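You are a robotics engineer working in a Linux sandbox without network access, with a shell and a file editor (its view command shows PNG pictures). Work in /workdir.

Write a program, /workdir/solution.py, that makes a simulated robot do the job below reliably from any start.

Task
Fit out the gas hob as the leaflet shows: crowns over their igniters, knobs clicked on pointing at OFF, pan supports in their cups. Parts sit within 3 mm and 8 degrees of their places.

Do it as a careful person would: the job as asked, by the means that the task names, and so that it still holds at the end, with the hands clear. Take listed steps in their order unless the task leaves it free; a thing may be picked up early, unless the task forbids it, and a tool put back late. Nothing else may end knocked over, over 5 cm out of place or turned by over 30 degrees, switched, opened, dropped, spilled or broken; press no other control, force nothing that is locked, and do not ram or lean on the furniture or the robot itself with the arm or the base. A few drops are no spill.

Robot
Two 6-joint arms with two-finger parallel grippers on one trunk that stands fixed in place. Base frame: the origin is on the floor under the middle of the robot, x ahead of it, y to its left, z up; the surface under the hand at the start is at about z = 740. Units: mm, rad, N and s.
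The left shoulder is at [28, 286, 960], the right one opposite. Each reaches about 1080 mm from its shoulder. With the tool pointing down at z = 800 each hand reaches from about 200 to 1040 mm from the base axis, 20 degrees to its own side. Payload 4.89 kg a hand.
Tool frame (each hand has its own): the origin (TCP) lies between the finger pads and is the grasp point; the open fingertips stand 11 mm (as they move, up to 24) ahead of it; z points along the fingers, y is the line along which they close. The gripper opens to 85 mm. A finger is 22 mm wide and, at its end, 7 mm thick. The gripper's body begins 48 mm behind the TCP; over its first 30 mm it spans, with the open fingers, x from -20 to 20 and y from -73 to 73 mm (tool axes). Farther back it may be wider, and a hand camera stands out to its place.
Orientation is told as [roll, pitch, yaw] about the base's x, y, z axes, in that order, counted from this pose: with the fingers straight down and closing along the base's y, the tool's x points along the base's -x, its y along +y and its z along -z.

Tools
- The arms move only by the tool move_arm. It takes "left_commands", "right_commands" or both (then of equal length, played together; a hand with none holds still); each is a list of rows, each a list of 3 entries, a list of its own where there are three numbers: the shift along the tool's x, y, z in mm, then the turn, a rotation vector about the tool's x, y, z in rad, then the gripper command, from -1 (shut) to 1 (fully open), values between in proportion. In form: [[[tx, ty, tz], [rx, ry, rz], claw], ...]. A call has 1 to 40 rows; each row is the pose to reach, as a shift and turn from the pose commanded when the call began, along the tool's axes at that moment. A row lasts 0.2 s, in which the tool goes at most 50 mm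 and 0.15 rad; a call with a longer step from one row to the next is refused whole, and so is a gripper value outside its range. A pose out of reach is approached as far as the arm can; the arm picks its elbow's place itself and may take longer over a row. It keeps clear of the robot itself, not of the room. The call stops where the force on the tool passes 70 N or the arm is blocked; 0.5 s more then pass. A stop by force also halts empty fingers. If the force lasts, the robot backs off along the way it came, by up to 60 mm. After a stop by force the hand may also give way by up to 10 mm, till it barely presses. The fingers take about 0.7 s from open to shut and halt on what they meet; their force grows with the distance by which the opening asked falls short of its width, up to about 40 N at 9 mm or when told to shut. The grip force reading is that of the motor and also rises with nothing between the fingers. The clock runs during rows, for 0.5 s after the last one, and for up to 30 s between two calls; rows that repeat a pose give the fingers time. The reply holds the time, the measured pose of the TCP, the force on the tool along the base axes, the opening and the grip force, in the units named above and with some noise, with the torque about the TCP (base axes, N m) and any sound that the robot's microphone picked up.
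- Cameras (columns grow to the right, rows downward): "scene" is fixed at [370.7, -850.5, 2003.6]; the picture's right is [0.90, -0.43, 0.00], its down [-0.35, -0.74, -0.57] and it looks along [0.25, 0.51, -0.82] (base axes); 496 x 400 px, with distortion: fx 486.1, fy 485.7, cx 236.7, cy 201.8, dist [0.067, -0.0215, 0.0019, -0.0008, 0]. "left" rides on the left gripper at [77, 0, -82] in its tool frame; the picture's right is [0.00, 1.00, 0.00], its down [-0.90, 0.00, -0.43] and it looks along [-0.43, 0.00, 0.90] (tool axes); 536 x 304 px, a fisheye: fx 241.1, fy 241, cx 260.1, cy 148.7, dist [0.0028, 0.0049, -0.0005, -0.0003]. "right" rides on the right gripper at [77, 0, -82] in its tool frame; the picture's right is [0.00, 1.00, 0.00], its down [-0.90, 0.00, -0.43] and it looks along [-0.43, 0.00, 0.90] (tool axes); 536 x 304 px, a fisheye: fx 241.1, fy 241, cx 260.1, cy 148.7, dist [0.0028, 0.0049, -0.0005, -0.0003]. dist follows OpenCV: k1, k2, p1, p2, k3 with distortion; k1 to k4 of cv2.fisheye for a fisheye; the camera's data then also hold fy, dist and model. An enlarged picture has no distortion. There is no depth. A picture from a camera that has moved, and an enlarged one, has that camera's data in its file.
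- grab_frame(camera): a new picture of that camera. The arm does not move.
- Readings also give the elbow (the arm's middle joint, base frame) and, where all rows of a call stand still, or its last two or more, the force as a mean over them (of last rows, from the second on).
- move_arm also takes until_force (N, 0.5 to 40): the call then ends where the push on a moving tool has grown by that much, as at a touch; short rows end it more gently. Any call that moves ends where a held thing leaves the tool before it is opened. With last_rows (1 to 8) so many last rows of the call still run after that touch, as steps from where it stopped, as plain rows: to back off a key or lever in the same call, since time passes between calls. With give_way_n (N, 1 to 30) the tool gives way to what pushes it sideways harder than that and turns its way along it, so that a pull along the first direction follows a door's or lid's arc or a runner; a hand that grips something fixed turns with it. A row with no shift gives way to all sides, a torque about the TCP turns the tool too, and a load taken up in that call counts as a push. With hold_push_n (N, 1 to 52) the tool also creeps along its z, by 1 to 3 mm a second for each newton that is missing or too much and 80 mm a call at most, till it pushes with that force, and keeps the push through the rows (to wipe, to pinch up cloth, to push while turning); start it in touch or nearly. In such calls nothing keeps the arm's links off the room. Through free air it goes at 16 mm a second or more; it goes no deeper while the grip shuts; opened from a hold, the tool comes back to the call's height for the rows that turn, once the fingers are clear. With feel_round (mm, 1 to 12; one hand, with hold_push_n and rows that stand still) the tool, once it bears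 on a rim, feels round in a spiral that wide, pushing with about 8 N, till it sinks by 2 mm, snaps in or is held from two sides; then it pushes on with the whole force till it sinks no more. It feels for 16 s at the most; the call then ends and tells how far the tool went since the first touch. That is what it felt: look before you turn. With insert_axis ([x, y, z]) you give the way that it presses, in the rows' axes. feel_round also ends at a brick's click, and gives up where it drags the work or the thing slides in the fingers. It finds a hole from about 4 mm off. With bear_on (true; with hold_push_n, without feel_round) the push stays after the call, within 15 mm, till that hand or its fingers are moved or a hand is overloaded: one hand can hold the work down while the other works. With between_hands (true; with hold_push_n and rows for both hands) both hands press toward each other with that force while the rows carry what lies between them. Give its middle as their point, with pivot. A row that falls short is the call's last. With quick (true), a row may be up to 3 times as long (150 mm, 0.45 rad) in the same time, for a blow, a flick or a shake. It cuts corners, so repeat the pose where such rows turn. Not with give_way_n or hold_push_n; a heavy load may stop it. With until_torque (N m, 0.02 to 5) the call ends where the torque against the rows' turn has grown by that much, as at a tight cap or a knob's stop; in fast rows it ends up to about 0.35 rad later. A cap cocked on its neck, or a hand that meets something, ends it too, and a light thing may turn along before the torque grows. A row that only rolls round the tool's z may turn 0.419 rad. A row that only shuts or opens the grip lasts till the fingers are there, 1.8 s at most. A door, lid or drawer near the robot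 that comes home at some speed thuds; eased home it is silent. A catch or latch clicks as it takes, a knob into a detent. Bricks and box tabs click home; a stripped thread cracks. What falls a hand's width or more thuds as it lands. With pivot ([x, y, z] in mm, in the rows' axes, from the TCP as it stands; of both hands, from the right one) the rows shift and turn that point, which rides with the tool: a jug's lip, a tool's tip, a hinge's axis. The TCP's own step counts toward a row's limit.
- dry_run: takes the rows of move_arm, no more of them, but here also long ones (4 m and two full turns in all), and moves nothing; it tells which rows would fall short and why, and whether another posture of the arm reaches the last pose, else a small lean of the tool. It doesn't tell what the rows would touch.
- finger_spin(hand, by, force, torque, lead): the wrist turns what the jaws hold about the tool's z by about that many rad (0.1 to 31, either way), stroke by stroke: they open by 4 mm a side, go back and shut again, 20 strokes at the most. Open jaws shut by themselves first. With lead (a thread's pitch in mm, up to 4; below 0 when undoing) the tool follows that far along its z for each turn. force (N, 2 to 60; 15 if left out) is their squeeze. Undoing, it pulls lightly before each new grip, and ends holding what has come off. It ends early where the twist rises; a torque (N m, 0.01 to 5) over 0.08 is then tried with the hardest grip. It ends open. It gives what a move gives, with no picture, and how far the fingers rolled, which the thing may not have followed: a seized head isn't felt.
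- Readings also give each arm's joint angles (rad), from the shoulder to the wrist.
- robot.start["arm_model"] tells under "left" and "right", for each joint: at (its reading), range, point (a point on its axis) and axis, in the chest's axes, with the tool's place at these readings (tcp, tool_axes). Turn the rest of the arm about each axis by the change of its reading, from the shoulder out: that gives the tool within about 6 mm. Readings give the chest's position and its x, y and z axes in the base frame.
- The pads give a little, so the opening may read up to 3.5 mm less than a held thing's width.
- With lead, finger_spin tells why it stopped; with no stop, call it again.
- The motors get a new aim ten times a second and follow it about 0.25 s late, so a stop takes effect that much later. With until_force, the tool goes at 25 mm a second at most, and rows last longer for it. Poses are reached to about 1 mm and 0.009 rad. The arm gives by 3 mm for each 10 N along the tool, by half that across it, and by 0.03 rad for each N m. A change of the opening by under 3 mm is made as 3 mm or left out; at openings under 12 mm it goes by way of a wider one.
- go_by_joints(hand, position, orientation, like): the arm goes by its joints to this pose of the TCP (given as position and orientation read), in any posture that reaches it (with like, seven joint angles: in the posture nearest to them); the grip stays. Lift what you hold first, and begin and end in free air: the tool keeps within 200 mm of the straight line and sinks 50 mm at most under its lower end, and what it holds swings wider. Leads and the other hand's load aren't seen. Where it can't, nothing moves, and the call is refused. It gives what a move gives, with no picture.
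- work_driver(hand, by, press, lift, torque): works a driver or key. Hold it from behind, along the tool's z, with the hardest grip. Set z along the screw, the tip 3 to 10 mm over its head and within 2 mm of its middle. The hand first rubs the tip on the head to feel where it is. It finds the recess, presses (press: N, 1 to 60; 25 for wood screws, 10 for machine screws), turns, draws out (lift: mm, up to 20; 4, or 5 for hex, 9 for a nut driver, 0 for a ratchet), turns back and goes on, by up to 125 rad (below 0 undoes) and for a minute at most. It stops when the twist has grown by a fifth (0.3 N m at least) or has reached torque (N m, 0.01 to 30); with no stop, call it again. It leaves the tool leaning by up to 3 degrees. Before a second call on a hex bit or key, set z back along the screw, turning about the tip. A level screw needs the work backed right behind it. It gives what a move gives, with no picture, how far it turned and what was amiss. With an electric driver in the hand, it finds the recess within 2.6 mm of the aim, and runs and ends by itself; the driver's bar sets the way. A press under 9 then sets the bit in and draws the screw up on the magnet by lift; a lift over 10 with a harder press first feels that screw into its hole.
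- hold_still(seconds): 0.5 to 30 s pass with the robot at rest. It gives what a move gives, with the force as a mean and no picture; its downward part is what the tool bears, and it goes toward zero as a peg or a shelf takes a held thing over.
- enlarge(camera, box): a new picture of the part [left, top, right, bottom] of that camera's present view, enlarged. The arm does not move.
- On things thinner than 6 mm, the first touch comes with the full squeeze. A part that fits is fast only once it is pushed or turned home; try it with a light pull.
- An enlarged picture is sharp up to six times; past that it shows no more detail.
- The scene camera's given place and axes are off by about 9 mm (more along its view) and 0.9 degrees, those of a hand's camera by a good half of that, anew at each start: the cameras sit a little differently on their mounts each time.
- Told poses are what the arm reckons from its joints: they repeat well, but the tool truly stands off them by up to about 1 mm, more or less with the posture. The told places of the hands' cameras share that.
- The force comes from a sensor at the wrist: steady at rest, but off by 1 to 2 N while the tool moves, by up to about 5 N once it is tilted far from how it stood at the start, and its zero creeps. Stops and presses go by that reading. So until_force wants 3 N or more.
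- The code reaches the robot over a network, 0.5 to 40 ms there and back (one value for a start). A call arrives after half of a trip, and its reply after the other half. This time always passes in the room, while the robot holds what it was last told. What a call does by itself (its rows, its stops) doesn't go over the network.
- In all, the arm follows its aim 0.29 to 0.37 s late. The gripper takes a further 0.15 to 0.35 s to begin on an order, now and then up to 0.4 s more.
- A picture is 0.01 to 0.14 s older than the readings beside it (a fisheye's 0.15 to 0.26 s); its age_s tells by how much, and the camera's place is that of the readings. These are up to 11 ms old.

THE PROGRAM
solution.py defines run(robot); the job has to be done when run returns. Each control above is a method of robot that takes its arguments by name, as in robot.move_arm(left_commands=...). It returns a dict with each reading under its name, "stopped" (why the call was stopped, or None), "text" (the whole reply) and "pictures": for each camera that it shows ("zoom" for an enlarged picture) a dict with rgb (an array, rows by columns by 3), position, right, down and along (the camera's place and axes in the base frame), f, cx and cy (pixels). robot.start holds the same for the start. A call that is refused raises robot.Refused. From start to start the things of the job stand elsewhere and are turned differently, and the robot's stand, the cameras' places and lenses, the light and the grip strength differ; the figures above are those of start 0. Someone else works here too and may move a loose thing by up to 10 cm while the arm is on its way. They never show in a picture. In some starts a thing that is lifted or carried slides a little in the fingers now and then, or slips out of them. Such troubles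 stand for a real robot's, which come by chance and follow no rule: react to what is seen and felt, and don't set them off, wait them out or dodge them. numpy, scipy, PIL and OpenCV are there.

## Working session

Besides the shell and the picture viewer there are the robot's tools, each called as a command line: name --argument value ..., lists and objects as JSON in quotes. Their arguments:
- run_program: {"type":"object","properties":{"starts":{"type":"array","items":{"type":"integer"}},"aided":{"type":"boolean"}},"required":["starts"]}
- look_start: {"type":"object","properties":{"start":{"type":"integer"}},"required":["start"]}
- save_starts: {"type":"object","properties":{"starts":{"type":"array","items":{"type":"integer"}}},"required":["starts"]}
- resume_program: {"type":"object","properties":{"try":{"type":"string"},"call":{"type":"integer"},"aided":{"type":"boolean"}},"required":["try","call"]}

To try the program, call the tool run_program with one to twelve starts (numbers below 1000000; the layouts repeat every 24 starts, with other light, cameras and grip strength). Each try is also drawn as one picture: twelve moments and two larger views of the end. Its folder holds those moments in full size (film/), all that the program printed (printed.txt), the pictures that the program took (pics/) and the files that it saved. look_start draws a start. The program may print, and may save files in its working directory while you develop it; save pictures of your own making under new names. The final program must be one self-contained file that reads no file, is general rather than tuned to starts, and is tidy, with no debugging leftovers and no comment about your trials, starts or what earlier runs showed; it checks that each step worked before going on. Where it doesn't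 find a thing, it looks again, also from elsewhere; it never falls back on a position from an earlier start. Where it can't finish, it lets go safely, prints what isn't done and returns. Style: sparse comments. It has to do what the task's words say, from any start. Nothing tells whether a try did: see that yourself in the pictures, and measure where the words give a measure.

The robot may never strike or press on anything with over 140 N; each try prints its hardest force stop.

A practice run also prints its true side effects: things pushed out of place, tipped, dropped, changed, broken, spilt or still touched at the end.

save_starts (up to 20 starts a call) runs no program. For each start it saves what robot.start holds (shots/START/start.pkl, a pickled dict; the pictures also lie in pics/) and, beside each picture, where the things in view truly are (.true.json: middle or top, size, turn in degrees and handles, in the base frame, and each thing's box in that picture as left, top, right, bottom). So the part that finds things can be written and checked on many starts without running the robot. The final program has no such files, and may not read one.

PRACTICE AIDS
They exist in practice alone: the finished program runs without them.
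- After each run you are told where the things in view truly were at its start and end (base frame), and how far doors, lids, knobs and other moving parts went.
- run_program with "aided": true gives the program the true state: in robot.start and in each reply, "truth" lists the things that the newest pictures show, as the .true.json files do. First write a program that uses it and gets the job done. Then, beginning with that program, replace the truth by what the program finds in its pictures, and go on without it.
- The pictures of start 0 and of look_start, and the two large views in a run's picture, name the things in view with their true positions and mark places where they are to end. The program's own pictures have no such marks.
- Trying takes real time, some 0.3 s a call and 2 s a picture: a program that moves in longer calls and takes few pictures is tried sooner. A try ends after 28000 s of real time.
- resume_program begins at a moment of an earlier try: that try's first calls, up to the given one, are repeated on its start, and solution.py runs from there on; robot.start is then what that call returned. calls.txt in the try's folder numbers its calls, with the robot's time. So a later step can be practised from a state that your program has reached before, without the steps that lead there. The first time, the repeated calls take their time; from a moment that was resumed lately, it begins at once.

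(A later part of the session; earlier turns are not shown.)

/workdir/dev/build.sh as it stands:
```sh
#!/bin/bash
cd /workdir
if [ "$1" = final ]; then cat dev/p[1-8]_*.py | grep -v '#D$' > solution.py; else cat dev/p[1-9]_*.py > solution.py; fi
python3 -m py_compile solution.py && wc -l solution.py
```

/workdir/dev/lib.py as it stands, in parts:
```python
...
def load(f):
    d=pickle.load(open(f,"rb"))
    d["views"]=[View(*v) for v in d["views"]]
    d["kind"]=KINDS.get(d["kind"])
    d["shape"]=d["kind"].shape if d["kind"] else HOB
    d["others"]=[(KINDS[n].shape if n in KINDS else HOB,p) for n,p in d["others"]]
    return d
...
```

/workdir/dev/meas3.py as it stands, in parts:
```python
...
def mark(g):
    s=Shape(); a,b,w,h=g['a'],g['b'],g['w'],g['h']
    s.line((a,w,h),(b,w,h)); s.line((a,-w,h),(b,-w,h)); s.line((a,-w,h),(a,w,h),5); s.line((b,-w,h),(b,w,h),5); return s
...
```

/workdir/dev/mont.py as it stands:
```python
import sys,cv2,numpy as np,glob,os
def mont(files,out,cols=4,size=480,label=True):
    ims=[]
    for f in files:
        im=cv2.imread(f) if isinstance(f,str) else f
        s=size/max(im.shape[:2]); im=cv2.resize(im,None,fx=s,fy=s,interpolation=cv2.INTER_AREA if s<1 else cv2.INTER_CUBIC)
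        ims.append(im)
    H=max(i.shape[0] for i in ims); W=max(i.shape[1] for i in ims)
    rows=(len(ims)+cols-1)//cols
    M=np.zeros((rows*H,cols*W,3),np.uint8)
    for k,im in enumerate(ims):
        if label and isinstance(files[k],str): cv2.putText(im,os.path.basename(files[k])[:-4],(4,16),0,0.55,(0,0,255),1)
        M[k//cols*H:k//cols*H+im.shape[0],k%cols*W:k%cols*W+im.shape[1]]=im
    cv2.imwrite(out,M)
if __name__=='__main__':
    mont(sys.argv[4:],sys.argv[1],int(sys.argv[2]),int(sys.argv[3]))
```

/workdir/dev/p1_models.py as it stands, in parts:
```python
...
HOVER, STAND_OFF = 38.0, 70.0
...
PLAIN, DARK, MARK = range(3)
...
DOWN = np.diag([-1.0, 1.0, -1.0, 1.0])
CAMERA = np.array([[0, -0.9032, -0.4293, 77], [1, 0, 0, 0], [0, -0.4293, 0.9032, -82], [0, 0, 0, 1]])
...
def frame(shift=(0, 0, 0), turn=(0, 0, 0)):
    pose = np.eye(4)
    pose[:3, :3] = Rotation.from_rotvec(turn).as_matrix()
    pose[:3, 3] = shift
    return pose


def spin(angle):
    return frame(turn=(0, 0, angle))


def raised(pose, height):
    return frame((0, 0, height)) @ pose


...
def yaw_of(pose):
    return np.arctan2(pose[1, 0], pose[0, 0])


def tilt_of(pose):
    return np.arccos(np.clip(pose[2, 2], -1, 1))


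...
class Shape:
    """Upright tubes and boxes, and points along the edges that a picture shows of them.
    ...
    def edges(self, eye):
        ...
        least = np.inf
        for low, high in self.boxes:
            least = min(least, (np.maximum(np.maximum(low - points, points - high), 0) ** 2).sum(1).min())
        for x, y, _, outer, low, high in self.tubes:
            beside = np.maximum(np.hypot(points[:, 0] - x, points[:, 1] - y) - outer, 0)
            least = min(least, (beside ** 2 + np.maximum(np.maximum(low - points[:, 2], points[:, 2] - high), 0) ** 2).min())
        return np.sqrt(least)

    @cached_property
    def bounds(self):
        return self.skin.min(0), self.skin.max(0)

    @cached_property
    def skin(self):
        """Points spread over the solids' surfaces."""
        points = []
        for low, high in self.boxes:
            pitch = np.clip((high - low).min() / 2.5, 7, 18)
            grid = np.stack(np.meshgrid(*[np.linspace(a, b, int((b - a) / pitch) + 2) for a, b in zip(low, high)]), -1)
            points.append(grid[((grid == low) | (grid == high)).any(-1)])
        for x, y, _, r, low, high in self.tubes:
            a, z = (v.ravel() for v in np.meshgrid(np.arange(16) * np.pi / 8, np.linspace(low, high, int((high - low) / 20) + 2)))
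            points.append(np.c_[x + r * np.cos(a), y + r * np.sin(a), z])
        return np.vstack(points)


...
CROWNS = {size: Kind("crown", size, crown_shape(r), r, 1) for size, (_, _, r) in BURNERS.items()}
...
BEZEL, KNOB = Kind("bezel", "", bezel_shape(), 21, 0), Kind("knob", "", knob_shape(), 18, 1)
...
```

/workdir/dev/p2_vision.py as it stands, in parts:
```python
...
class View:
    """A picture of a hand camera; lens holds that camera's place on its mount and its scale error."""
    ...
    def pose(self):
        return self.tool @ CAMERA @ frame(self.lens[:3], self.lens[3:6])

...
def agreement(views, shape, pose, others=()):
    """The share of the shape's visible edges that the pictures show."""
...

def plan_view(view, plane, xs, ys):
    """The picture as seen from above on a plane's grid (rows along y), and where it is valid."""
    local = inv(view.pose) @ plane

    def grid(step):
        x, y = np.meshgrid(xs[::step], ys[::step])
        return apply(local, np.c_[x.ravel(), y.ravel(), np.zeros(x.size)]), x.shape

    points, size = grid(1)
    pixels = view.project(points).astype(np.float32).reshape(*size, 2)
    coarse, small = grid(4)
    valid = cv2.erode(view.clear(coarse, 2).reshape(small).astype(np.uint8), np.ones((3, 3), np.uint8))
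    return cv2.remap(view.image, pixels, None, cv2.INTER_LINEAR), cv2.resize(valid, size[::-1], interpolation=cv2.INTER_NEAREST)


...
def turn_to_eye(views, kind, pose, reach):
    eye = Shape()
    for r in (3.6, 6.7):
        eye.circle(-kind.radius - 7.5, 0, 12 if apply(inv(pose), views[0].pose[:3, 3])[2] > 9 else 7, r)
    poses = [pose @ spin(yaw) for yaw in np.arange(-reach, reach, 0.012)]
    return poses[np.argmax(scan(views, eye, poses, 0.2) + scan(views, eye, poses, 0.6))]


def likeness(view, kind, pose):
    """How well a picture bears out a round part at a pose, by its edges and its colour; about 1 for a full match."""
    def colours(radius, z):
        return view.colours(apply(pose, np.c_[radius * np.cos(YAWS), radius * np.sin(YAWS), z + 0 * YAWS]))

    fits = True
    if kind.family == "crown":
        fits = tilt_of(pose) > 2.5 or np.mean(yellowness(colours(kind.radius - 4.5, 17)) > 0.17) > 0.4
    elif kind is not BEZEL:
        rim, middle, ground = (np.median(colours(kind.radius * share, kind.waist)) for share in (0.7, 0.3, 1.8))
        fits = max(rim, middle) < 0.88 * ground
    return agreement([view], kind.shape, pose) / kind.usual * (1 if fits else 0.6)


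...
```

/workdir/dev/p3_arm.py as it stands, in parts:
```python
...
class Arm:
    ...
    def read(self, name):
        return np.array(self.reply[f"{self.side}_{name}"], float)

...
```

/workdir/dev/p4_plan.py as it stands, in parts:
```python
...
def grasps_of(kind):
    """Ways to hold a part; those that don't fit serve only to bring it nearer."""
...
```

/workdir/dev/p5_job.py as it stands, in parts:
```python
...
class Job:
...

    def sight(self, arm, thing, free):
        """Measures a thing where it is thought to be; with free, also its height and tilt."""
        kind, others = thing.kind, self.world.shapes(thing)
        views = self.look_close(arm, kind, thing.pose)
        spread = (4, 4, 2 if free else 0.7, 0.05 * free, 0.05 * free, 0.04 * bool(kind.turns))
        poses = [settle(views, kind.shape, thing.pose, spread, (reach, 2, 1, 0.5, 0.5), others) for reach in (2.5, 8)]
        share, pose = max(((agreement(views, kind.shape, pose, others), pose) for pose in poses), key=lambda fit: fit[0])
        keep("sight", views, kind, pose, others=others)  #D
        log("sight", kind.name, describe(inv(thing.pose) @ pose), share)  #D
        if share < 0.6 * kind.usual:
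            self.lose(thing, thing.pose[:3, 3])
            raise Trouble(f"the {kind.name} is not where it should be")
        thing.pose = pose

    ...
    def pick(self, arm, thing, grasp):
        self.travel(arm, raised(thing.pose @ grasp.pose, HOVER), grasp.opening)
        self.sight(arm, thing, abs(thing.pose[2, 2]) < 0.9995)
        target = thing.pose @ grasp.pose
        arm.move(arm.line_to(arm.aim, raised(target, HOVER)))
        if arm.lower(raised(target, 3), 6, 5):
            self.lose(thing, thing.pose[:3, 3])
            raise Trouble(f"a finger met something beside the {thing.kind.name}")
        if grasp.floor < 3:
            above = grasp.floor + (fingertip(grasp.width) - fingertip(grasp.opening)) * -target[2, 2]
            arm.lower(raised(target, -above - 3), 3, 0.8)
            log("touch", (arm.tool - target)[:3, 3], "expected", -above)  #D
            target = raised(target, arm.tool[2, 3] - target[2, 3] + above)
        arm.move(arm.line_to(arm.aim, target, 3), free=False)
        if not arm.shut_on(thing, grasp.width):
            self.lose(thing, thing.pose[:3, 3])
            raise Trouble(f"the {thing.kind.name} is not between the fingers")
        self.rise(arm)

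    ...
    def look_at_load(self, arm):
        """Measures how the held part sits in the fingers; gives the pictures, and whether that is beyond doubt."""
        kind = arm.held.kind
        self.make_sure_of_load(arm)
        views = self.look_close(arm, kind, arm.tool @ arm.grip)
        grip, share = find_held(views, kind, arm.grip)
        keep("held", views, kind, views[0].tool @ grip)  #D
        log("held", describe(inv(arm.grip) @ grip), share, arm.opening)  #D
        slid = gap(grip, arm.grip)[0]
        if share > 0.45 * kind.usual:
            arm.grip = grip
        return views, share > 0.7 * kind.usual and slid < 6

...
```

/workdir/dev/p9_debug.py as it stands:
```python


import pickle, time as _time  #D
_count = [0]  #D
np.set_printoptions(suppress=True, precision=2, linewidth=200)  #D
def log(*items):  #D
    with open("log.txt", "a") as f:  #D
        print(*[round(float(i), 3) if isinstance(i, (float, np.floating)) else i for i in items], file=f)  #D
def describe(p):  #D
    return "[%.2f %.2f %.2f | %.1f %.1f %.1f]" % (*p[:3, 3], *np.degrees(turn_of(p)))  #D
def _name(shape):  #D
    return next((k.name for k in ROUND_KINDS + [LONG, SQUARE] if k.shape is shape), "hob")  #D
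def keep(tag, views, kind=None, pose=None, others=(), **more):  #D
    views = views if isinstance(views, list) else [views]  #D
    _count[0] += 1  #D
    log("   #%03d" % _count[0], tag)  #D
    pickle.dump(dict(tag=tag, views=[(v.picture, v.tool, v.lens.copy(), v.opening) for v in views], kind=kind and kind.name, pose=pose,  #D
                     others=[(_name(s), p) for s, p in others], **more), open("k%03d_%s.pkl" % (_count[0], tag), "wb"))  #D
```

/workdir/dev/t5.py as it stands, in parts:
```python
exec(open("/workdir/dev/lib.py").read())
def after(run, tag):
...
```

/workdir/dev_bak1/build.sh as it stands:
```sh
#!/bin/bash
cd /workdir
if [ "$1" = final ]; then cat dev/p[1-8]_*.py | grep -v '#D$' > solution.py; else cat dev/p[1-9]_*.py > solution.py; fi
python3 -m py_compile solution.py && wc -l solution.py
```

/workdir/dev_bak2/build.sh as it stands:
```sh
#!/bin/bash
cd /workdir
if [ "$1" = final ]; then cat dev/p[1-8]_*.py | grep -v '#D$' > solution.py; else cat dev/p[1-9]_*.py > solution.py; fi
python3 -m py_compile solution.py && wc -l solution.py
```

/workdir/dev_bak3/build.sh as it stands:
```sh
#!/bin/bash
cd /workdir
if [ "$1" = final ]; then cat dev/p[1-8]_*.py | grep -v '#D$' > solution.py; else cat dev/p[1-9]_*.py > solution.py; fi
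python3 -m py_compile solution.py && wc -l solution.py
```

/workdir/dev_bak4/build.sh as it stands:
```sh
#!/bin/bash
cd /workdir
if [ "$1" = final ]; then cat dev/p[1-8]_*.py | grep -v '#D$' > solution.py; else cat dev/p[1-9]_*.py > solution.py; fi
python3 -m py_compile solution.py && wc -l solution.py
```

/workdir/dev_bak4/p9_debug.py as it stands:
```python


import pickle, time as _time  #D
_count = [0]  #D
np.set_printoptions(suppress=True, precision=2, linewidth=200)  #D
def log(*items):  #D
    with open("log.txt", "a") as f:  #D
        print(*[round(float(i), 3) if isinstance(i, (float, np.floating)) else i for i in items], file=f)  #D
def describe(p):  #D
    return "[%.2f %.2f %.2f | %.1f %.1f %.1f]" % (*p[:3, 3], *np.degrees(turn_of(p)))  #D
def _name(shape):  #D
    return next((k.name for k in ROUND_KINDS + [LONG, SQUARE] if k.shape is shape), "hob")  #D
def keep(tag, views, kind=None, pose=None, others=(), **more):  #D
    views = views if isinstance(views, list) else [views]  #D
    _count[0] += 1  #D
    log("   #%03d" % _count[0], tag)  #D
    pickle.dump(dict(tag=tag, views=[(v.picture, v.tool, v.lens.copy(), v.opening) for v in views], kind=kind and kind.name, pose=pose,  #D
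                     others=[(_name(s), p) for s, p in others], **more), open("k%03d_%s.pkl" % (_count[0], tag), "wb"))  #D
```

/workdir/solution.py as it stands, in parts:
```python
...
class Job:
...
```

View /workdir/v/a.png

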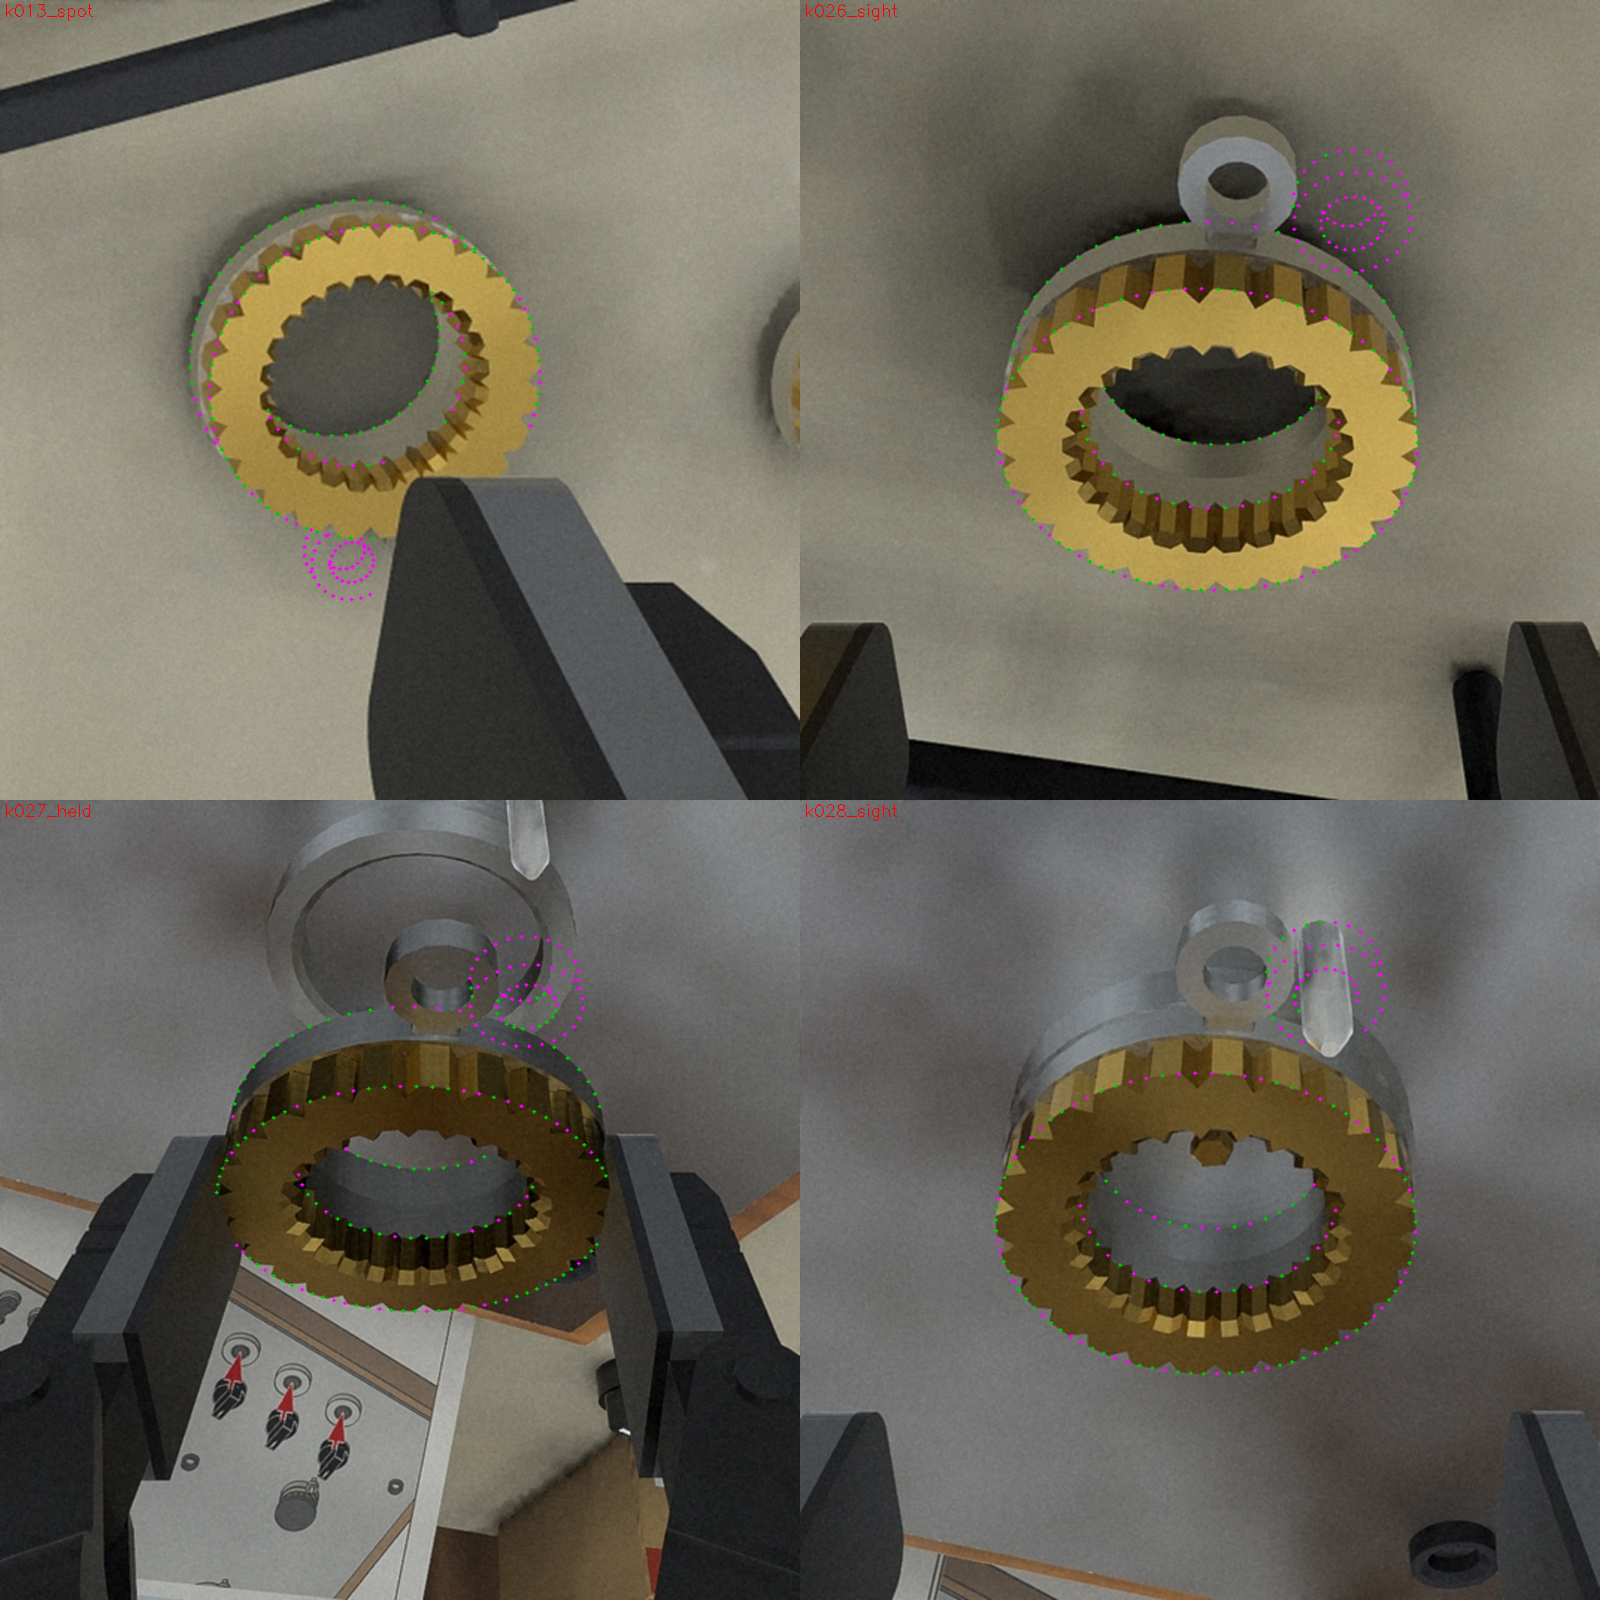

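```bash
cd /workdir; python3 - <<'E'
s=open("dev/lib.py").read()
s=s.replace('d["views"]=[View(*v) for v in d["views"]]','d["views"]=[View(*v) if len(v)==4 else View(v[0],told_tool(v[0]),*v[1:]) for v in d["views"]]')
s+='''
def told_tool(p):
    told=frame(p["position"]); told[:3,:3]=Rotation.from_matrix(np.c_[p["right"],p["down"],p["along"]]).as_matrix(); return told@inv(CAMERA)
'''
open("dev/lib.py","w").write(s)
E
cat > dev/eye.py <<'E'
exec(open("/workdir/dev/lib.py").read())
import copy, multiprocessing as mp
cv2.setNumThreads(1)
def tell(kind):
    s=copy.copy(kind.shape)
    m=s.looks==MARK if kind is KNOB else np.hypot(*s.points[:,:2].T)>kind.radius+1
    s.points,s.tangents,s.looks=s.points[m],s.tangents[m],s.looks[m]
    return s
def one(f):
    d=load(f); k=d["kind"]
    if not k or k.family not in("crown","knob") or d["pose"] is None or tilt_of(d["pose"])>0.5: return None
    V,P,O=d["views"],d["pose"],d["others"]
    if d["tag"]=="spot" and likeness(V[0],k,P)<0.72: return None
    t=tell(k)
    n=len(V[0].edges(t,P,O)[0])
    a=agreement(V,t,P,O)
    yaws=[np.pi] if k is KNOB else [y for y in np.arange(-np.pi,np.pi,0.03) if abs(y)>0.2]
    alt=[agreement(V,t,P@spin(y),O) for y in yaws]
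    turn=0 if k is KNOB else yaw_of(inv(P)@turn_to_eye(V,k,P,np.pi))
    onhob=P[2,3]>770 and d["tag"]=="sight"
    return f[14:],k.family,d["tag"]+("_hob" if onhob else ""),n,a,max(alt),yaws[int(np.argmax(alt))],turn
fs=[f for r in("023","024","026","028","032","034") for t in("spot","sight","held") for f in sorted(glob.glob(f"/workdir/runs/{r}_*/k*_{t}.pkl"))]
with mp.Pool() as p: R=[r for r in p.map(one,fs,8) if r]
pickle.dump(R,open("/tmp/eye.pkl","wb"))
for fam in("crown","knob"):
    for tag in("spot","sight","sight_hob","held"):
        S=[r for r in R if r[1]==fam and r[2]==tag]
        print(fam,tag,len(S),"true",np.percentile([r[4] for r in S],[0,2,10,50]),"alt",np.percentile([r[5] for r in S],[50,90,98,100]))
        for r in S:
            if r[4]<r[5]+0.12 or abs(r[7])>0.08: print("    ",r[0],"n",r[3],"%.2f alt %.2f at %.2f scan %.2f"%r[4:])
E
nproc; time python3 dev/eye.py
```

```text
2
crown spot 139 true [0.018 0.703 0.749 0.817] alt [0.117 0.165 0.224 0.241]
     034_start120/k013_spot.pkl n 49 0.02 alt 0.13 at -2.84 scan 0.00
crown sight 115 true [0.    0.038 0.779 0.865] alt [0.126 0.173 0.233 0.808]
     023_start22/k023_sight.pkl n 69 0.00 alt 0.60 at -1.52 scan -1.53
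     024_start5/k051_sight.pkl n 69 0.09 alt 0.09 at 0.85 scan -0.01
     028_start107/k026_sight.pkl n 71 0.02 alt 0.23 at 1.00 scan 1.20
     028_start107/k036_sight.pkl n 15 0.00 alt 0.20 at 1.27 scan -0.38
     034_start120/k026_sight.pkl n 68 0.10 alt 0.81 at 0.40 scan 0.40
crown sight_hob 128 true [0.163 0.513 0.602 0.7  ] alt [0.117 0.146 0.195 0.799]
     034_start120/k028_sight.pkl n 50 0.16 alt 0.80 at 0.31 scan 0.31
crown held 114 true [0.217 0.582 0.649 0.728] alt [0.192 0.248 0.32  0.785]
     024_start0/k032_held.pkl n 70 0.80 alt 0.29 at 2.23 scan 2.19
     024_start8/k028_held.pkl n 68 0.72 alt 0.43 at 2.59 scan 2.59
     034_start120/k027_held.pkl n 67 0.22 alt 0.78 at 0.31 scan 0.30
knob spot 151 true [0. 1. 1. 1.] alt [0.004 0.077 0.2   0.352]
     032_start107/k006_spot.pkl n 16 0.00 alt 0.00 at 3.14 scan 0.00
     032_start22/k006_spot.pkl n 10 0.00 alt 0.00 at 3.14 scan 0.00
knob sight 112 true [0.001 1.    1.    1.   ] alt [0.018 0.093 0.163 0.196]
     023_start7/k053_sight.pkl n 30 0.00 alt 0.01 at 3.14 scan 0.00
knob sight_hob 267 true [1. 1. 1. 1.] alt [0.002 0.039 0.105 0.196]
knob held 117 true [0.9   0.9   0.967 1.   ] alt [0.03  0.121 0.174 0.19 ]
real	3m18.610s
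user	5m26.063s
sys	0m25.395s
```

```bash
cd /workdir; python3 - <<'E'
def sub(f,a,b):
    s=open(f).read(); assert s.count(a)==1,(f,a,s.count(a)); open(f,"w").write(s.replace(a,b))
sub("dev/p1_models.py",'''    @cached_property
    def rests(self):''','''    @cached_property
    def pointer(self):
        """The shape with only those edges that tell which way it points: a crown's eye, a knob's mark."""
        whole, shape = self.shape, Shape()
        shape.tubes, shape.boxes = whole.tubes, whole.boxes
        chosen = (whole.looks == MARK) | (norm(whole.points[:, :2], axis=1) > self.radius + 1)
        shape.points, shape.tangents, shape.looks = whole.points[chosen], whole.tangents[chosen], whole.looks[chosen]
        return shape

    @cached_property
    def rests(self):''')
sub("dev/p2_vision.py",'''def plan_view(view''','''def turn_shows(views, kind, pose, others=()):
    """Tells whether an upright part that fits one way round only is seen to point as the pose says."""
    return kind.turns != 1 or tilt_of(pose) > 1 or agreement(views, kind.pointer, pose, others) > 0.35


def plan_view(view''')
sub("dev/p2_vision.py","/ kind.usual * (1 if fits else 0.6)","/ kind.usual * (1 if fits and turn_shows([view], kind, pose) else 0.6)")
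sub("dev/p5_job.py",'''    def sight(self, arm, thing, free):
        """Measures a thing where it is thought to be; with free, also its height and tilt."""''','''    def sight(self, arm, thing, free, any_turn=False):
        """Measures a thing where it is thought to be; with free, also its height and tilt."""''')
sub("dev/p5_job.py",'''        if share < 0.6 * kind.usual:
''','''        if share < 0.6 * kind.usual or not (any_turn or turn_shows(views, kind, pose, others)):
''')
sub("dev/p5_job.py","self.sight(arm, thing, abs(thing.pose[2, 2]) < 0.9995)","self.sight(arm, thing, abs(thing.pose[2, 2]) < 0.9995, not grasp.fits)")
sub("dev/p5_job.py","return views, share > 0.7 * kind.usual and slid < 6","return views, share > 0.7 * kind.usual and slid < 6 and turn_shows(views, kind, views[0].tool @ grip)")
E
cat > /tmp/vis.py <<'E'
exec(open("/workdir/dev/lib.py").read())
st=pickle.load(open("/workdir/shots/107/start.pkl","rb")); pic=st["pictures"]["left"]
rng=np.random.default_rng(0)
for kind in [*CROWNS.values(),KNOB]:
    worst={}
    for g in grasps_of(kind):
        if not g.fits: continue
        for name,tool,op,oth in (("hover",raised(g.pose,HOVER),g.opening,()),("held",g.pose,g.width,())):
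            for lens in ([0]*7,[6,6,12,0,0,0,0],[-6,-6,12,0,0,0,0],[6,-6,-12,0,0,0,0],[-6,6,-12,0,0,0,0]):
                v=View(pic,tool,np.array(lens,float),op)
                n=len(v.edges(kind.pointer,np.eye(4))[0])
                key=(name,round(float(tilt_of(g.pose@DOWN)),2), kind is KNOB and round(yaw_of(g.pose@DOWN),1))
                worst[key]=min(worst.get(key,999),n)
    print(kind.name,worst)
R=pickle.load(open("/tmp/eye.pkl","rb"))
print(sorted((round(r[4],2),r[2],r[3],r[0]) for r in R if r[1]=="crown" and r[4]>0.25)[:10])
E
python3 /tmp/vis.py
```

```text
large crown {('hover', 0.0, False): 68, ('held', 0.0, False): 66, ('hover', 0.15, False): 68, ('held', 0.15, False): 66, ('hover', 0.3, False): 67, ('held', 0.3, False): 64, ('hover', 0.42, False): 69, ('held', 0.42, False): 67, ('hover', 0.54, False): 67, ('held', 0.54, False): 64, ('hover', 0.64, False): 64, ('held', 0.64, False): 61, ('hover', 0.74, False): 60, ('held', 0.74, False): 57, ('hover', 0.84, False): 58, ('held', 0.84, False): 53}
medium crown {('hover', 0.0, False): 68, ('held', 0.0, False): 67, ('hover', 0.15, False): 67, ('held', 0.15, False): 66, ('hover', 0.3, False): 67, ('held', 0.3, False): 65, ('hover', 0.42, False): 69, ('held', 0.42, False): 68, ('hover', 0.54, False): 69, ('held', 0.54, False): 66, ('hover', 0.64, False): 66, ('held', 0.64, False): 63, ('hover', 0.74, False): 64, ('held', 0.74, False): 59, ('hover', 0.84, False): 59, ('held', 0.84, False): 55}
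small crown {('hover', 0.0, False): 68, ('held', 0.0, False): 67, ('hover', 0.15, False): 68, ('held', 0.15, False): 66, ('hover', 0.3, False): 66, ('held', 0.3, False): 64, ('hover', 0.42, False): 69, ('held', 0.42, False): 68, ('hover', 0.54, False): 70, ('held', 0.54, False): 69, ('hover', 0.64, False): 68, ('held', 0.64, False): 65, ('hover', 0.74, False): 64, ('held', 0.74, False): 61, ('hover', 0.84, False): 60, ('held', 0.84, False): 57}
knob {('hover', 0.0, np.float64(0.0)): 30, ('held', 0.0, np.float64(0.0)): 30, ('hover', 0.0, np.float64(3.1)): 30, ('held', 0.0, np.float64(3.1)): 30}
[(0.46, 'sight_hob', 53, '023_start19/k025_sight.pkl'), (0.48, 'sight_hob', 52, '032_start22/k025_sight.pkl'), (0.54, 'sight_hob', 50, '032_start7/k025_sight.pkl'), (0.55, 'sight_hob', 53, '032_start2/k025_sight.pkl'), (0.56, 'sight_hob', 57, '023_start2/k025_sight.pkl'), (0.57, 'held', 70, '032_start21/k024_held.pkl'), (0.57, 'sight_hob', 57, '023_start15/k025_sight.pkl'), (0.58, 'held', 69, '023_start15/k024_held.pkl'), (0.58, 'sight_hob', 52, '023_start20/k025_sight.pkl'), (0.58, 'sight_hob', 55, '023_start1/k025_sight.pkl')]
```

```bash
cd /workdir; sed -i 's/kind.pointer, pose, others) > 0.35/kind.pointer, pose, others) > 0.33/' dev/p2_vision.py; cat > dev/x8.py <<'E'

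_real, _on = turn_shows, [False]
def turn_shows(*a):
    return _real(*a) if _on[0] else True
_check = Job.check
def _patched(self, arm, thing, play):
    if thing.kind is CROWNS["medium"]:
        _on[0] = True
    return _check(self, arm, thing, play)
Job.check = _patched
E
cat dev/p[1-5]_*.py dev/p9_debug.py dev/x8.py > solution.py
```

```text
(no output)
```

run_program --starts '[120]' --aided true

```text
start 120: the program ran to its end; ended at 853 s after 448 calls; force stops 0; side effects: none; picture: runs/035_start120/film.png
truly, at the start (base frame, mm): small burner crown middle [748.0, -269.0, 750.0], turned -154.0 degrees; small burner cap middle [867.0, -317.0, 747.0], turned -68.0 degrees; medium burner crown middle [729.0, -361.0, 750.0], turned 98.0 degrees; medium burner cap middle [1021.0, -440.0, 747.0], turned -167.0 degrees; large burner crown middle [570.0, -496.0, 750.0], turned 23.0 degrees; large burner cap middle [895.0, -519.0, 747.0], turned 106.0 degrees; knob bezel middle [974.0, -335.0, 744.0], turned 141.0 degrees; knob bezel middle [852.0, -393.0, 744.0], turned 30.0 degrees; knob bezel middle [739.0, -475.0, 744.0], turned -112.0 degrees; long pan support middle [631.0, 403.0, 763.0], turned -90.0 degrees; square pan support middle [574.0, -338.0, 763.0], turned -91.0 degrees; hob knob middle [1057.0, 338.0, 754.0], turned 169.0 degrees; hob knob middle [866.0, 382.0, 754.0], turned -102.0 degrees; hob knob middle [917.0, 536.0, 754.0], turned -46.0 degrees
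truly, at the end (base frame, mm): small burner crown middle [670.0, 122.0, 793.0], turned -90.0 degrees; small burner cap middle [677.0, 122.0, 803.0], turned -30.0 degrees; medium burner crown middle [844.0, 123.0, 793.0], turned -90.0 degrees; medium burner cap middle [851.0, 123.0, 803.0], turned -125.0 degrees; large burner crown middle [784.0, -93.0, 793.0], turned -90.0 degrees; large burner cap middle [791.0, -93.0, 803.0], turned 133.0 degrees; knob bezel middle [540.0, -60.0, 786.0], turned 161.0 degrees; knob bezel middle [540.0, 15.0, 786.0], turned 70.0 degrees; knob bezel middle [540.0, 90.0, 786.0], turned -62.0 degrees; long pan support middle [765.0, 123.0, 805.0], turned -90.0 degrees; square pan support middle [791.0, -93.0, 805.0], turned -90.0 degrees; hob knob middle [540.0, -60.0, 808.0], turned -90.0 degrees; hob knob middle [540.0, 90.0, 808.0], turned -90.0 degrees; hob knob middle [540.0, 15.0, 808.0], turned -90.0 degrees
The hob is fitted out.
```

```bash
cd /workdir; dev/build.sh
```

```text
1755 solution.py
```

run_program --starts '[120,121,22]' --aided true

```text
start 120: the program ran to its end; ended at 759 s after 407 calls; force stops 0; side effects: none; picture: runs/036_start120/film.png
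truly, at the start (base frame, mm): small burner crown middle [748.0, -269.0, 750.0], turned -154.0 degrees; small burner cap middle [867.0, -317.0, 747.0], turned -68.0 degrees; medium burner crown middle [729.0, -361.0, 750.0], turned 98.0 degrees; medium burner cap middle [1021.0, -440.0, 747.0], turned -167.0 degrees; large burner crown middle [570.0, -496.0, 750.0], turned 23.0 degrees; large burner cap middle [895.0, -519.0, 747.0], turned 106.0 degrees; knob bezel middle [974.0, -335.0, 744.0], turned 141.0 degrees; knob bezel middle [852.0, -393.0, 744.0], turned 30.0 degrees; knob bezel middle [739.0, -475.0, 744.0], turned -112.0 degrees; long pan support middle [631.0, 403.0, 763.0], turned -90.0 degrees; square pan support middle [574.0, -338.0, 763.0], turned -91.0 degrees; hob knob middle [1057.0, 338.0, 754.0], turned 169.0 degrees; hob knob middle [866.0, 382.0, 754.0], turned -102.0 degrees; hob knob middle [917.0, 536.0, 754.0], turned -46.0 degrees
truly, at the end (base frame, mm): small burner crown middle [670.0, 123.0, 793.0], turned -90.0 degrees; small burner cap middle [678.0, 123.0, 803.0], turned -42.0 degrees; medium burner crown middle [844.0, 122.0, 793.0], turned -90.0 degrees; medium burner cap middle [851.0, 122.0, 803.0], turned -128.0 degrees; large burner crown middle [785.0, -93.0, 793.0], turned -90.0 degrees; large burner cap middle [792.0, -94.0, 803.0], turned 148.0 degrees; knob bezel middle [540.0, -60.0, 786.0], turned 161.0 degrees; knob bezel middle [540.0, 15.0, 786.0], turned 66.0 degrees; knob bezel middle [540.0, 90.0, 786.0], turned -60.0 degrees; long pan support middle [765.0, 123.0, 805.0], turned -90.0 degrees; square pan support middle [792.0, -93.0, 805.0], turned -90.0 degrees; hob knob middle [540.0, -60.0, 808.0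], turned -90.0 degrees; hob knob middle [540.0, 90.0, 808.0], turned -90.0 degrees; hob knob middle [540.0, 15.0, 808.0], turned -90.0 degrees
The hob is fitted out.

start 121: the program ran to its end; ended at 788 s after 414 calls; force stops 0; side effects: none; picture: runs/036_start121/film.png
truly, at the start (base frame, mm): small burner crown middle [731.0, -281.0, 750.0], turned -67.0 degrees; small burner cap middle [815.0, -293.0, 747.0], turned 5.0 degrees; medium burner crown middle [729.0, -364.0, 750.0], turned -125.0 degrees; medium burner cap middle [977.0, -388.0, 747.0], turned -2.0 degrees; large burner crown middle [788.0, -511.0, 750.0], turned 13.0 degrees; large burner cap middle [928.0, -534.0, 747.0], turned 127.0 degrees; knob bezel middle [899.0, -293.0, 744.0], turned -34.0 degrees; knob bezel middle [1086.0, -219.0, 744.0], turned 139.0 degrees; knob bezel middle [861.0, -370.0, 744.0], turned 163.0 degrees; long pan support middle [674.0, 402.0, 763.0], turned -85.0 degrees; square pan support middle [562.0, -383.0, 763.0], turned 165.0 degrees; hob knob middle [895.0, 304.0, 754.0], turned 118.0 degrees; hob knob middle [891.0, 362.0, 754.0], turned -85.0 degrees; hob knob middle [901.0, 516.0, 754.0], turned 20.0 degrees
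truly, at the end (base frame, mm): small burner crown middle [669.0, 123.0, 793.0], turned -90.0 degrees; small burner cap middle [676.0, 122.0, 803.0], turned 46.0 degrees; medium burner crown middle [844.0, 124.0, 793.0], turned -90.0 degrees; medium burner cap middle [852.0, 123.0, 803.0], turned 28.0 degrees; large burner crown middle [785.0, -93.0, 793.0], turned -90.0 degrees; large burner cap middle [791.0, -94.0, 803.0], turned 180.0 degrees; knob bezel middle [540.0, 15.0, 786.0], turned 0.0 degrees; knob bezel middle [540.0, -60.0, 786.0], turned -70.0 degrees; knob bezel middle [540.0, 90.0, 786.0], turned -154.0 degrees; long pan support middle [765.0, 123.0, 805.0], turned -90.0 degrees; square pan support middle [792.0, -93.0, 805.0], turned -180.0 degrees; hob knob middle [540.0, 15.0, 808.0], turned -90.0 degrees; hob knob middle [540.0, 90.0, 808.0], turned -90.0 degrees; hob knob middle [540.0, -60.0, 808.0], turned -90.0 degrees
The hob is fitted out.

start 22: the program ran to its end; ended at 871 s after 447 calls; force stops 0; side effects: none; picture: runs/036_start22/film.png
truly, at the start (base frame, mm): small burner crown middle [730.0, -199.0, 750.0], turned 72.0 degrees; small burner cap middle [863.0, -215.0, 747.0], turned -102.0 degrees; medium burner crown middle [834.0, -313.0, 750.0], turned -149.0 degrees; medium burner cap middle [1040.0, -344.0, 747.0], turned 103.0 degrees; large burner crown middle [635.0, -454.0, 750.0], turned 29.0 degrees; large burner cap middle [858.0, -502.0, 747.0], turned 106.0 degrees; knob bezel middle [942.0, -305.0, 744.0], turned -14.0 degrees; knob bezel middle [970.0, -233.0, 744.0], turned 76.0 degrees; knob bezel middle [936.0, -394.0, 744.0], turned -11.0 degrees; long pan support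 middle [639.0, 478.0, 763.0], turned 68.0 degrees; square pan support middle [572.0, -300.0, 763.0], turned -90.0 degrees; hob knob middle [1056.0, 286.0, 754.0], turned -51.0 degrees; hob knob middle [962.0, 398.0, 754.0], turned 63.0 degrees; hob knob middle [872.0, 444.0, 754.0], turned 179.0 degrees
truly, at the end (base frame, mm): small burner crown middle [669.0, 172.0, 793.0], turned -90.0 degrees; small burner cap middle [677.0, 172.0, 803.0], turned -142.0 degrees; medium burner crown middle [845.0, 173.0, 793.0], turned -90.0 degrees; medium burner cap middle [852.0, 173.0, 803.0], turned 133.0 degrees; large burner crown middle [784.0, -44.0, 793.0], turned -90.0 degrees; large burner cap middle [791.0, -44.0, 803.0], turned 177.0 degrees; knob bezel middle [540.0, 65.0, 786.0], turned 16.0 degrees; knob bezel middle [540.0, -10.0, 786.0], turned -114.0 degrees; knob bezel middle [540.0, 140.0, 786.0], turned 30.0 degrees; long pan support middle [765.0, 173.0, 805.0], turned 90.0 degrees; square pan support middle [792.0, -43.0, 805.0], turned -90.0 degrees; hob knob middle [540.0, -10.0, 808.0], turned -90.0 degrees; hob knob middle [540.0, 65.0, 808.0], turned -90.0 degrees; hob knob middle [540.0, 140.0, 808.0], turned -90.0 degrees
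The hob is fitted out.
```

```bash
cd /workdir; dev/build.sh final; ls -d runs/03[5-9]*; python3 dev/summ.py 035; python3 dev/summ.py 036; grep -h "^spot" runs/036_start120/log.txt runs/036_start22/log.txt | cut -c1-100
```

```text
1704 solution.py
runs/035_start120
runs/036_start120
runs/036_start121
runs/036_start22
### 035_start120 picks 17 relays 1
   #026 medium crown right | sight medium crown [0.72 -0.05 0.22 | 0.0 0.0 1.0] 0.476
   #027 medium crown right | held [0.35 -0.25 0.11 | -0.2 -0.1 2.9] 0.522 52.4
   #028 medium crown right | sight medium crown [-0.66 0.61 -0.56 | -0.2 0.2 0.2] 0.449
   #028 medium crown right | TROUBLE the medium crown is not where it should be t 222.4 [848.7 121.5 853.6] 64.4
   #037 small crown right | TROUBLE lifting was stopped (stopped in row 4 (right hand): the held thing left the tool) t 304.1 [ 751.6 -275.9  810. ] 19.6
### 036_start120 picks 16 relays 1
   #031 small crown right | target [-1.62 0.21 0.02 | 0.0 -0.0 0.0] 0.78
   #033 large cap right | sight large cap [-0.94 -1.15 0.06 | 0.0 -0.0 -0.0] 0.009
   #033 large cap right | TROUBLE the large cap is not where it should be t 260.7 [ 898.6 -518.5  794.7] 81.5
   #059 left knob left | held [0.19 -0.40 -3.18 | -0.0 -2.1 -0.0] 0.866 12.0
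   #062 middle knob left | held [0.79 -0.08 -3.61 | 0.0 0.6 -0.0] 0.984 12.0
### 036_start121 picks 15 relays 0
   #025 large crown right | sight large crown [0.49 0.18 -0.53 | 0.3 0.2 0.2] 0.486
   #026 medium crown right | sight medium crown [0.00 -0.00 0.00 | 0.0 -0.0 -0.0] 0.037
   #026 medium crown right | TROUBLE the medium crown is not where it should be t 188.2 [ 731.3 -366.4  811.6] 64.0
   #060 left knob left | push [ 0.52  0.11 -1.81] [ 0.8 -0.2  3.1]  snap
   #063 middle knob left | push [-0.25  0.15 -1.84] [1.7 1.8 4.4]  snap
   #075 square support right | held [0.03 4.35 -4.56 | 6.2 0.1 0.1] 0.804 6.1
### 036_start22 picks 18 relays 3
   #028 medium crown left | sight medium crown [0.00 0.00 0.00 | 0.0 0.0 0.0] 0.0
   #028 medium crown left | TROUBLE the medium crown is not where it should be t 222.2 [640.  -95.7 850.6] 64.2
spot [916.7 533.9] knob 1.021 [917.81 535.43 740.41 | -0.0 0.0 43.6]
spot [864.2 380.9] knob 0.983 [865.43 380.82 740.41 | -0.0 0.0 -12.4]
spot [1054.95  336.15] knob 1.064 [1056.63 336.95 740.41 | 0.0 0.0 -100.9]
spot [ 565.17 -492.28] large crown 0.941 [567.03 -490.13 739.51 | -0.0 0.0 112.4]
spot [ 739.17 -475.78] bezel 1.008 [739.65 -475.44 739.51 | 0.0 -0.0 -180.0]
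spot [ 724.17 -361.78] medium crown 0.608 [721.86 -362.39 739.51 | 0.0 -0.0 -144.0]
spot [ 755.67 -271.78] small crown 0.995 [751.69 -275.84 739.51 | -0.0 0.0 -64.4]
spot [ 850.17 -396.28] bezel 0.972 [852.98 -394.08 739.51 | 0.0 -0.0 -180.0]
spot [ 718.23 -360.15] medium crown 0.988 [721.71 -361.95 739.51 | 0.0 -0.0 -172.5]
spot [1019.73 -441.15] medium cap 1.07 [1021.63 -440.77 739.51 | -0.0 -0.0 -180.0]
spot [ 866.73 -318.15] small cap 1.061 [867.63 -317.65 739.51 | -0.0 -0.0 -180.0]
spot [ 895.23 -520.65] large cap 1.039 [895.68 -519.53 739.51 | -0.0 0.0 -180.0]
spot [ 969.52 -336.35] bezel 1.006 [973.25 -335.13 739.51 | 0.0 -0.0 -180.0]
spot [ 851.17 -394.24] bezel 0.976 [852.55 -393.17 739.51 | 0.0 -0.0 -180.0]
spot [1019.17 -440.74] medium cap 1.038 [1021.50 -440.34 739.51 | -0.0 -0.0 -180.0]
spot [ 971.17 -337.24] bezel 1.037 [973.97 -334.97 739.51 | 0.0 -0.0 -180.0]
spot [ 867.67 -317.74] small cap 1.059 [867.78 -317.19 739.51 | -0.0 -0.0 -180.0]
spot [ 806.17 -482.74] large cap 1.136 [806.21 -483.01 739.51 | 0.0 -0.0 -180.0]
spot [870.37 444.18] knob 0.99 [870.84 445.11 739.24 | 0.0 0.0 -91.0]
spot [952.87 402.18] knob 0.624 [961.46 399.18 739.24 | 0.0 -0.0 10.0]
spot [960.32 397.8 ] knob 1.101 [961.12 398.87 739.24 | 0.0 -0.0 153.4]
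spot [1048.82  291.3 ] knob 1.015 [1055.53 286.71 739.24 | -0.0 -0.0 38.9]
spot [ 632.16 -450.53] large crown 1.007 [630.77 -447.61 739.89 | 0.0 0.0 119.3]
spot [ 726.66 -191.03] small crown 1.009 [722.87 -195.93 739.89 | -0.0 -0.0 161.5]
spot [ 842.16 -318.53] medium crown 0.899 [837.94 -318.82 739.89 | -0.0 0.0 -58.7]
spot [1036.96 -344.73] medium cap 1.07 [1039.61 -343.44 739.89 | -0.0 -0.0 -180.0]
spot [ 856.96 -502.23] large cap 0.999 [857.86 -501.91 739.89 | -0.0 0.0 -180.0]
spot [ 937.96 -307.23] bezel 1.032 [941.54 -305.32 739.89 | -0.0 -0.0 -180.0]
spot [ 861.46 -217.23] small cap 1.058 [862.12 -215.36 739.89 | -0.0 -0.0 -180.0]
spot [ 931.96 -394.23] bezel 0.995 [935.93 -393.42 739.89 | -0.0 -0.0 -180.0]
spot [ 966.6  -234.75] bezel 1.04 [969.84 -232.36 739.89 | -0.0 0.0 -180.0]
spot [ 724.88 -198.84] small crown 0.783 [723.10 -195.71 739.24 | -0.0 0.0 161.7]
spot [ 861.38 -213.84] small cap 0.977 [863.07 -214.32 739.24 | -0.0 0.0 -180.0]
spot [581.64 -12.08] medium crown 0.869 [584.39 -14.97 781.64 | 0.0 0.0 -3.0]
spot [788.64 -42.08] medium crown 0.484 [780.56 -39.39 813.64 | 179.6 11.9 -0.0]
```

```bash
cd /workdir; dev/build.sh final; cp solution.py final_v3.py; rm -rf dev_bak5; cp -r dev dev_bak5; wc -l solution.py; grep -nE 'log\(|keep\(|#D|pickle|open\(|truth' solution.py; awk 'length>132' solution.py | wc -l; python3 -m pyflakes solution.py 2>&1 | head; python3 -c "import ast;ast.parse(open('solution.py').read())"; grep -n '#' solution.py | head -60
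```

```text
1704 solution.py
1704 solution.py
0
python3.13: No module named pyflakes
33:# ---------------------------------------------------------------- geometry
187:# ---------------------------------------------------------------- models
366:# ---------------------------------------------------------------- pictures
805:# ---------------------------------------------------------------- arms
998:# ---------------------------------------------------------------- planning
1235:# ---------------------------------------------------------------- the job
1248:    # ------------------------------------------------------------ moving
1283:    # ------------------------------------------------------------ finding
1412:    # ------------------------------------------------------------ handling
```

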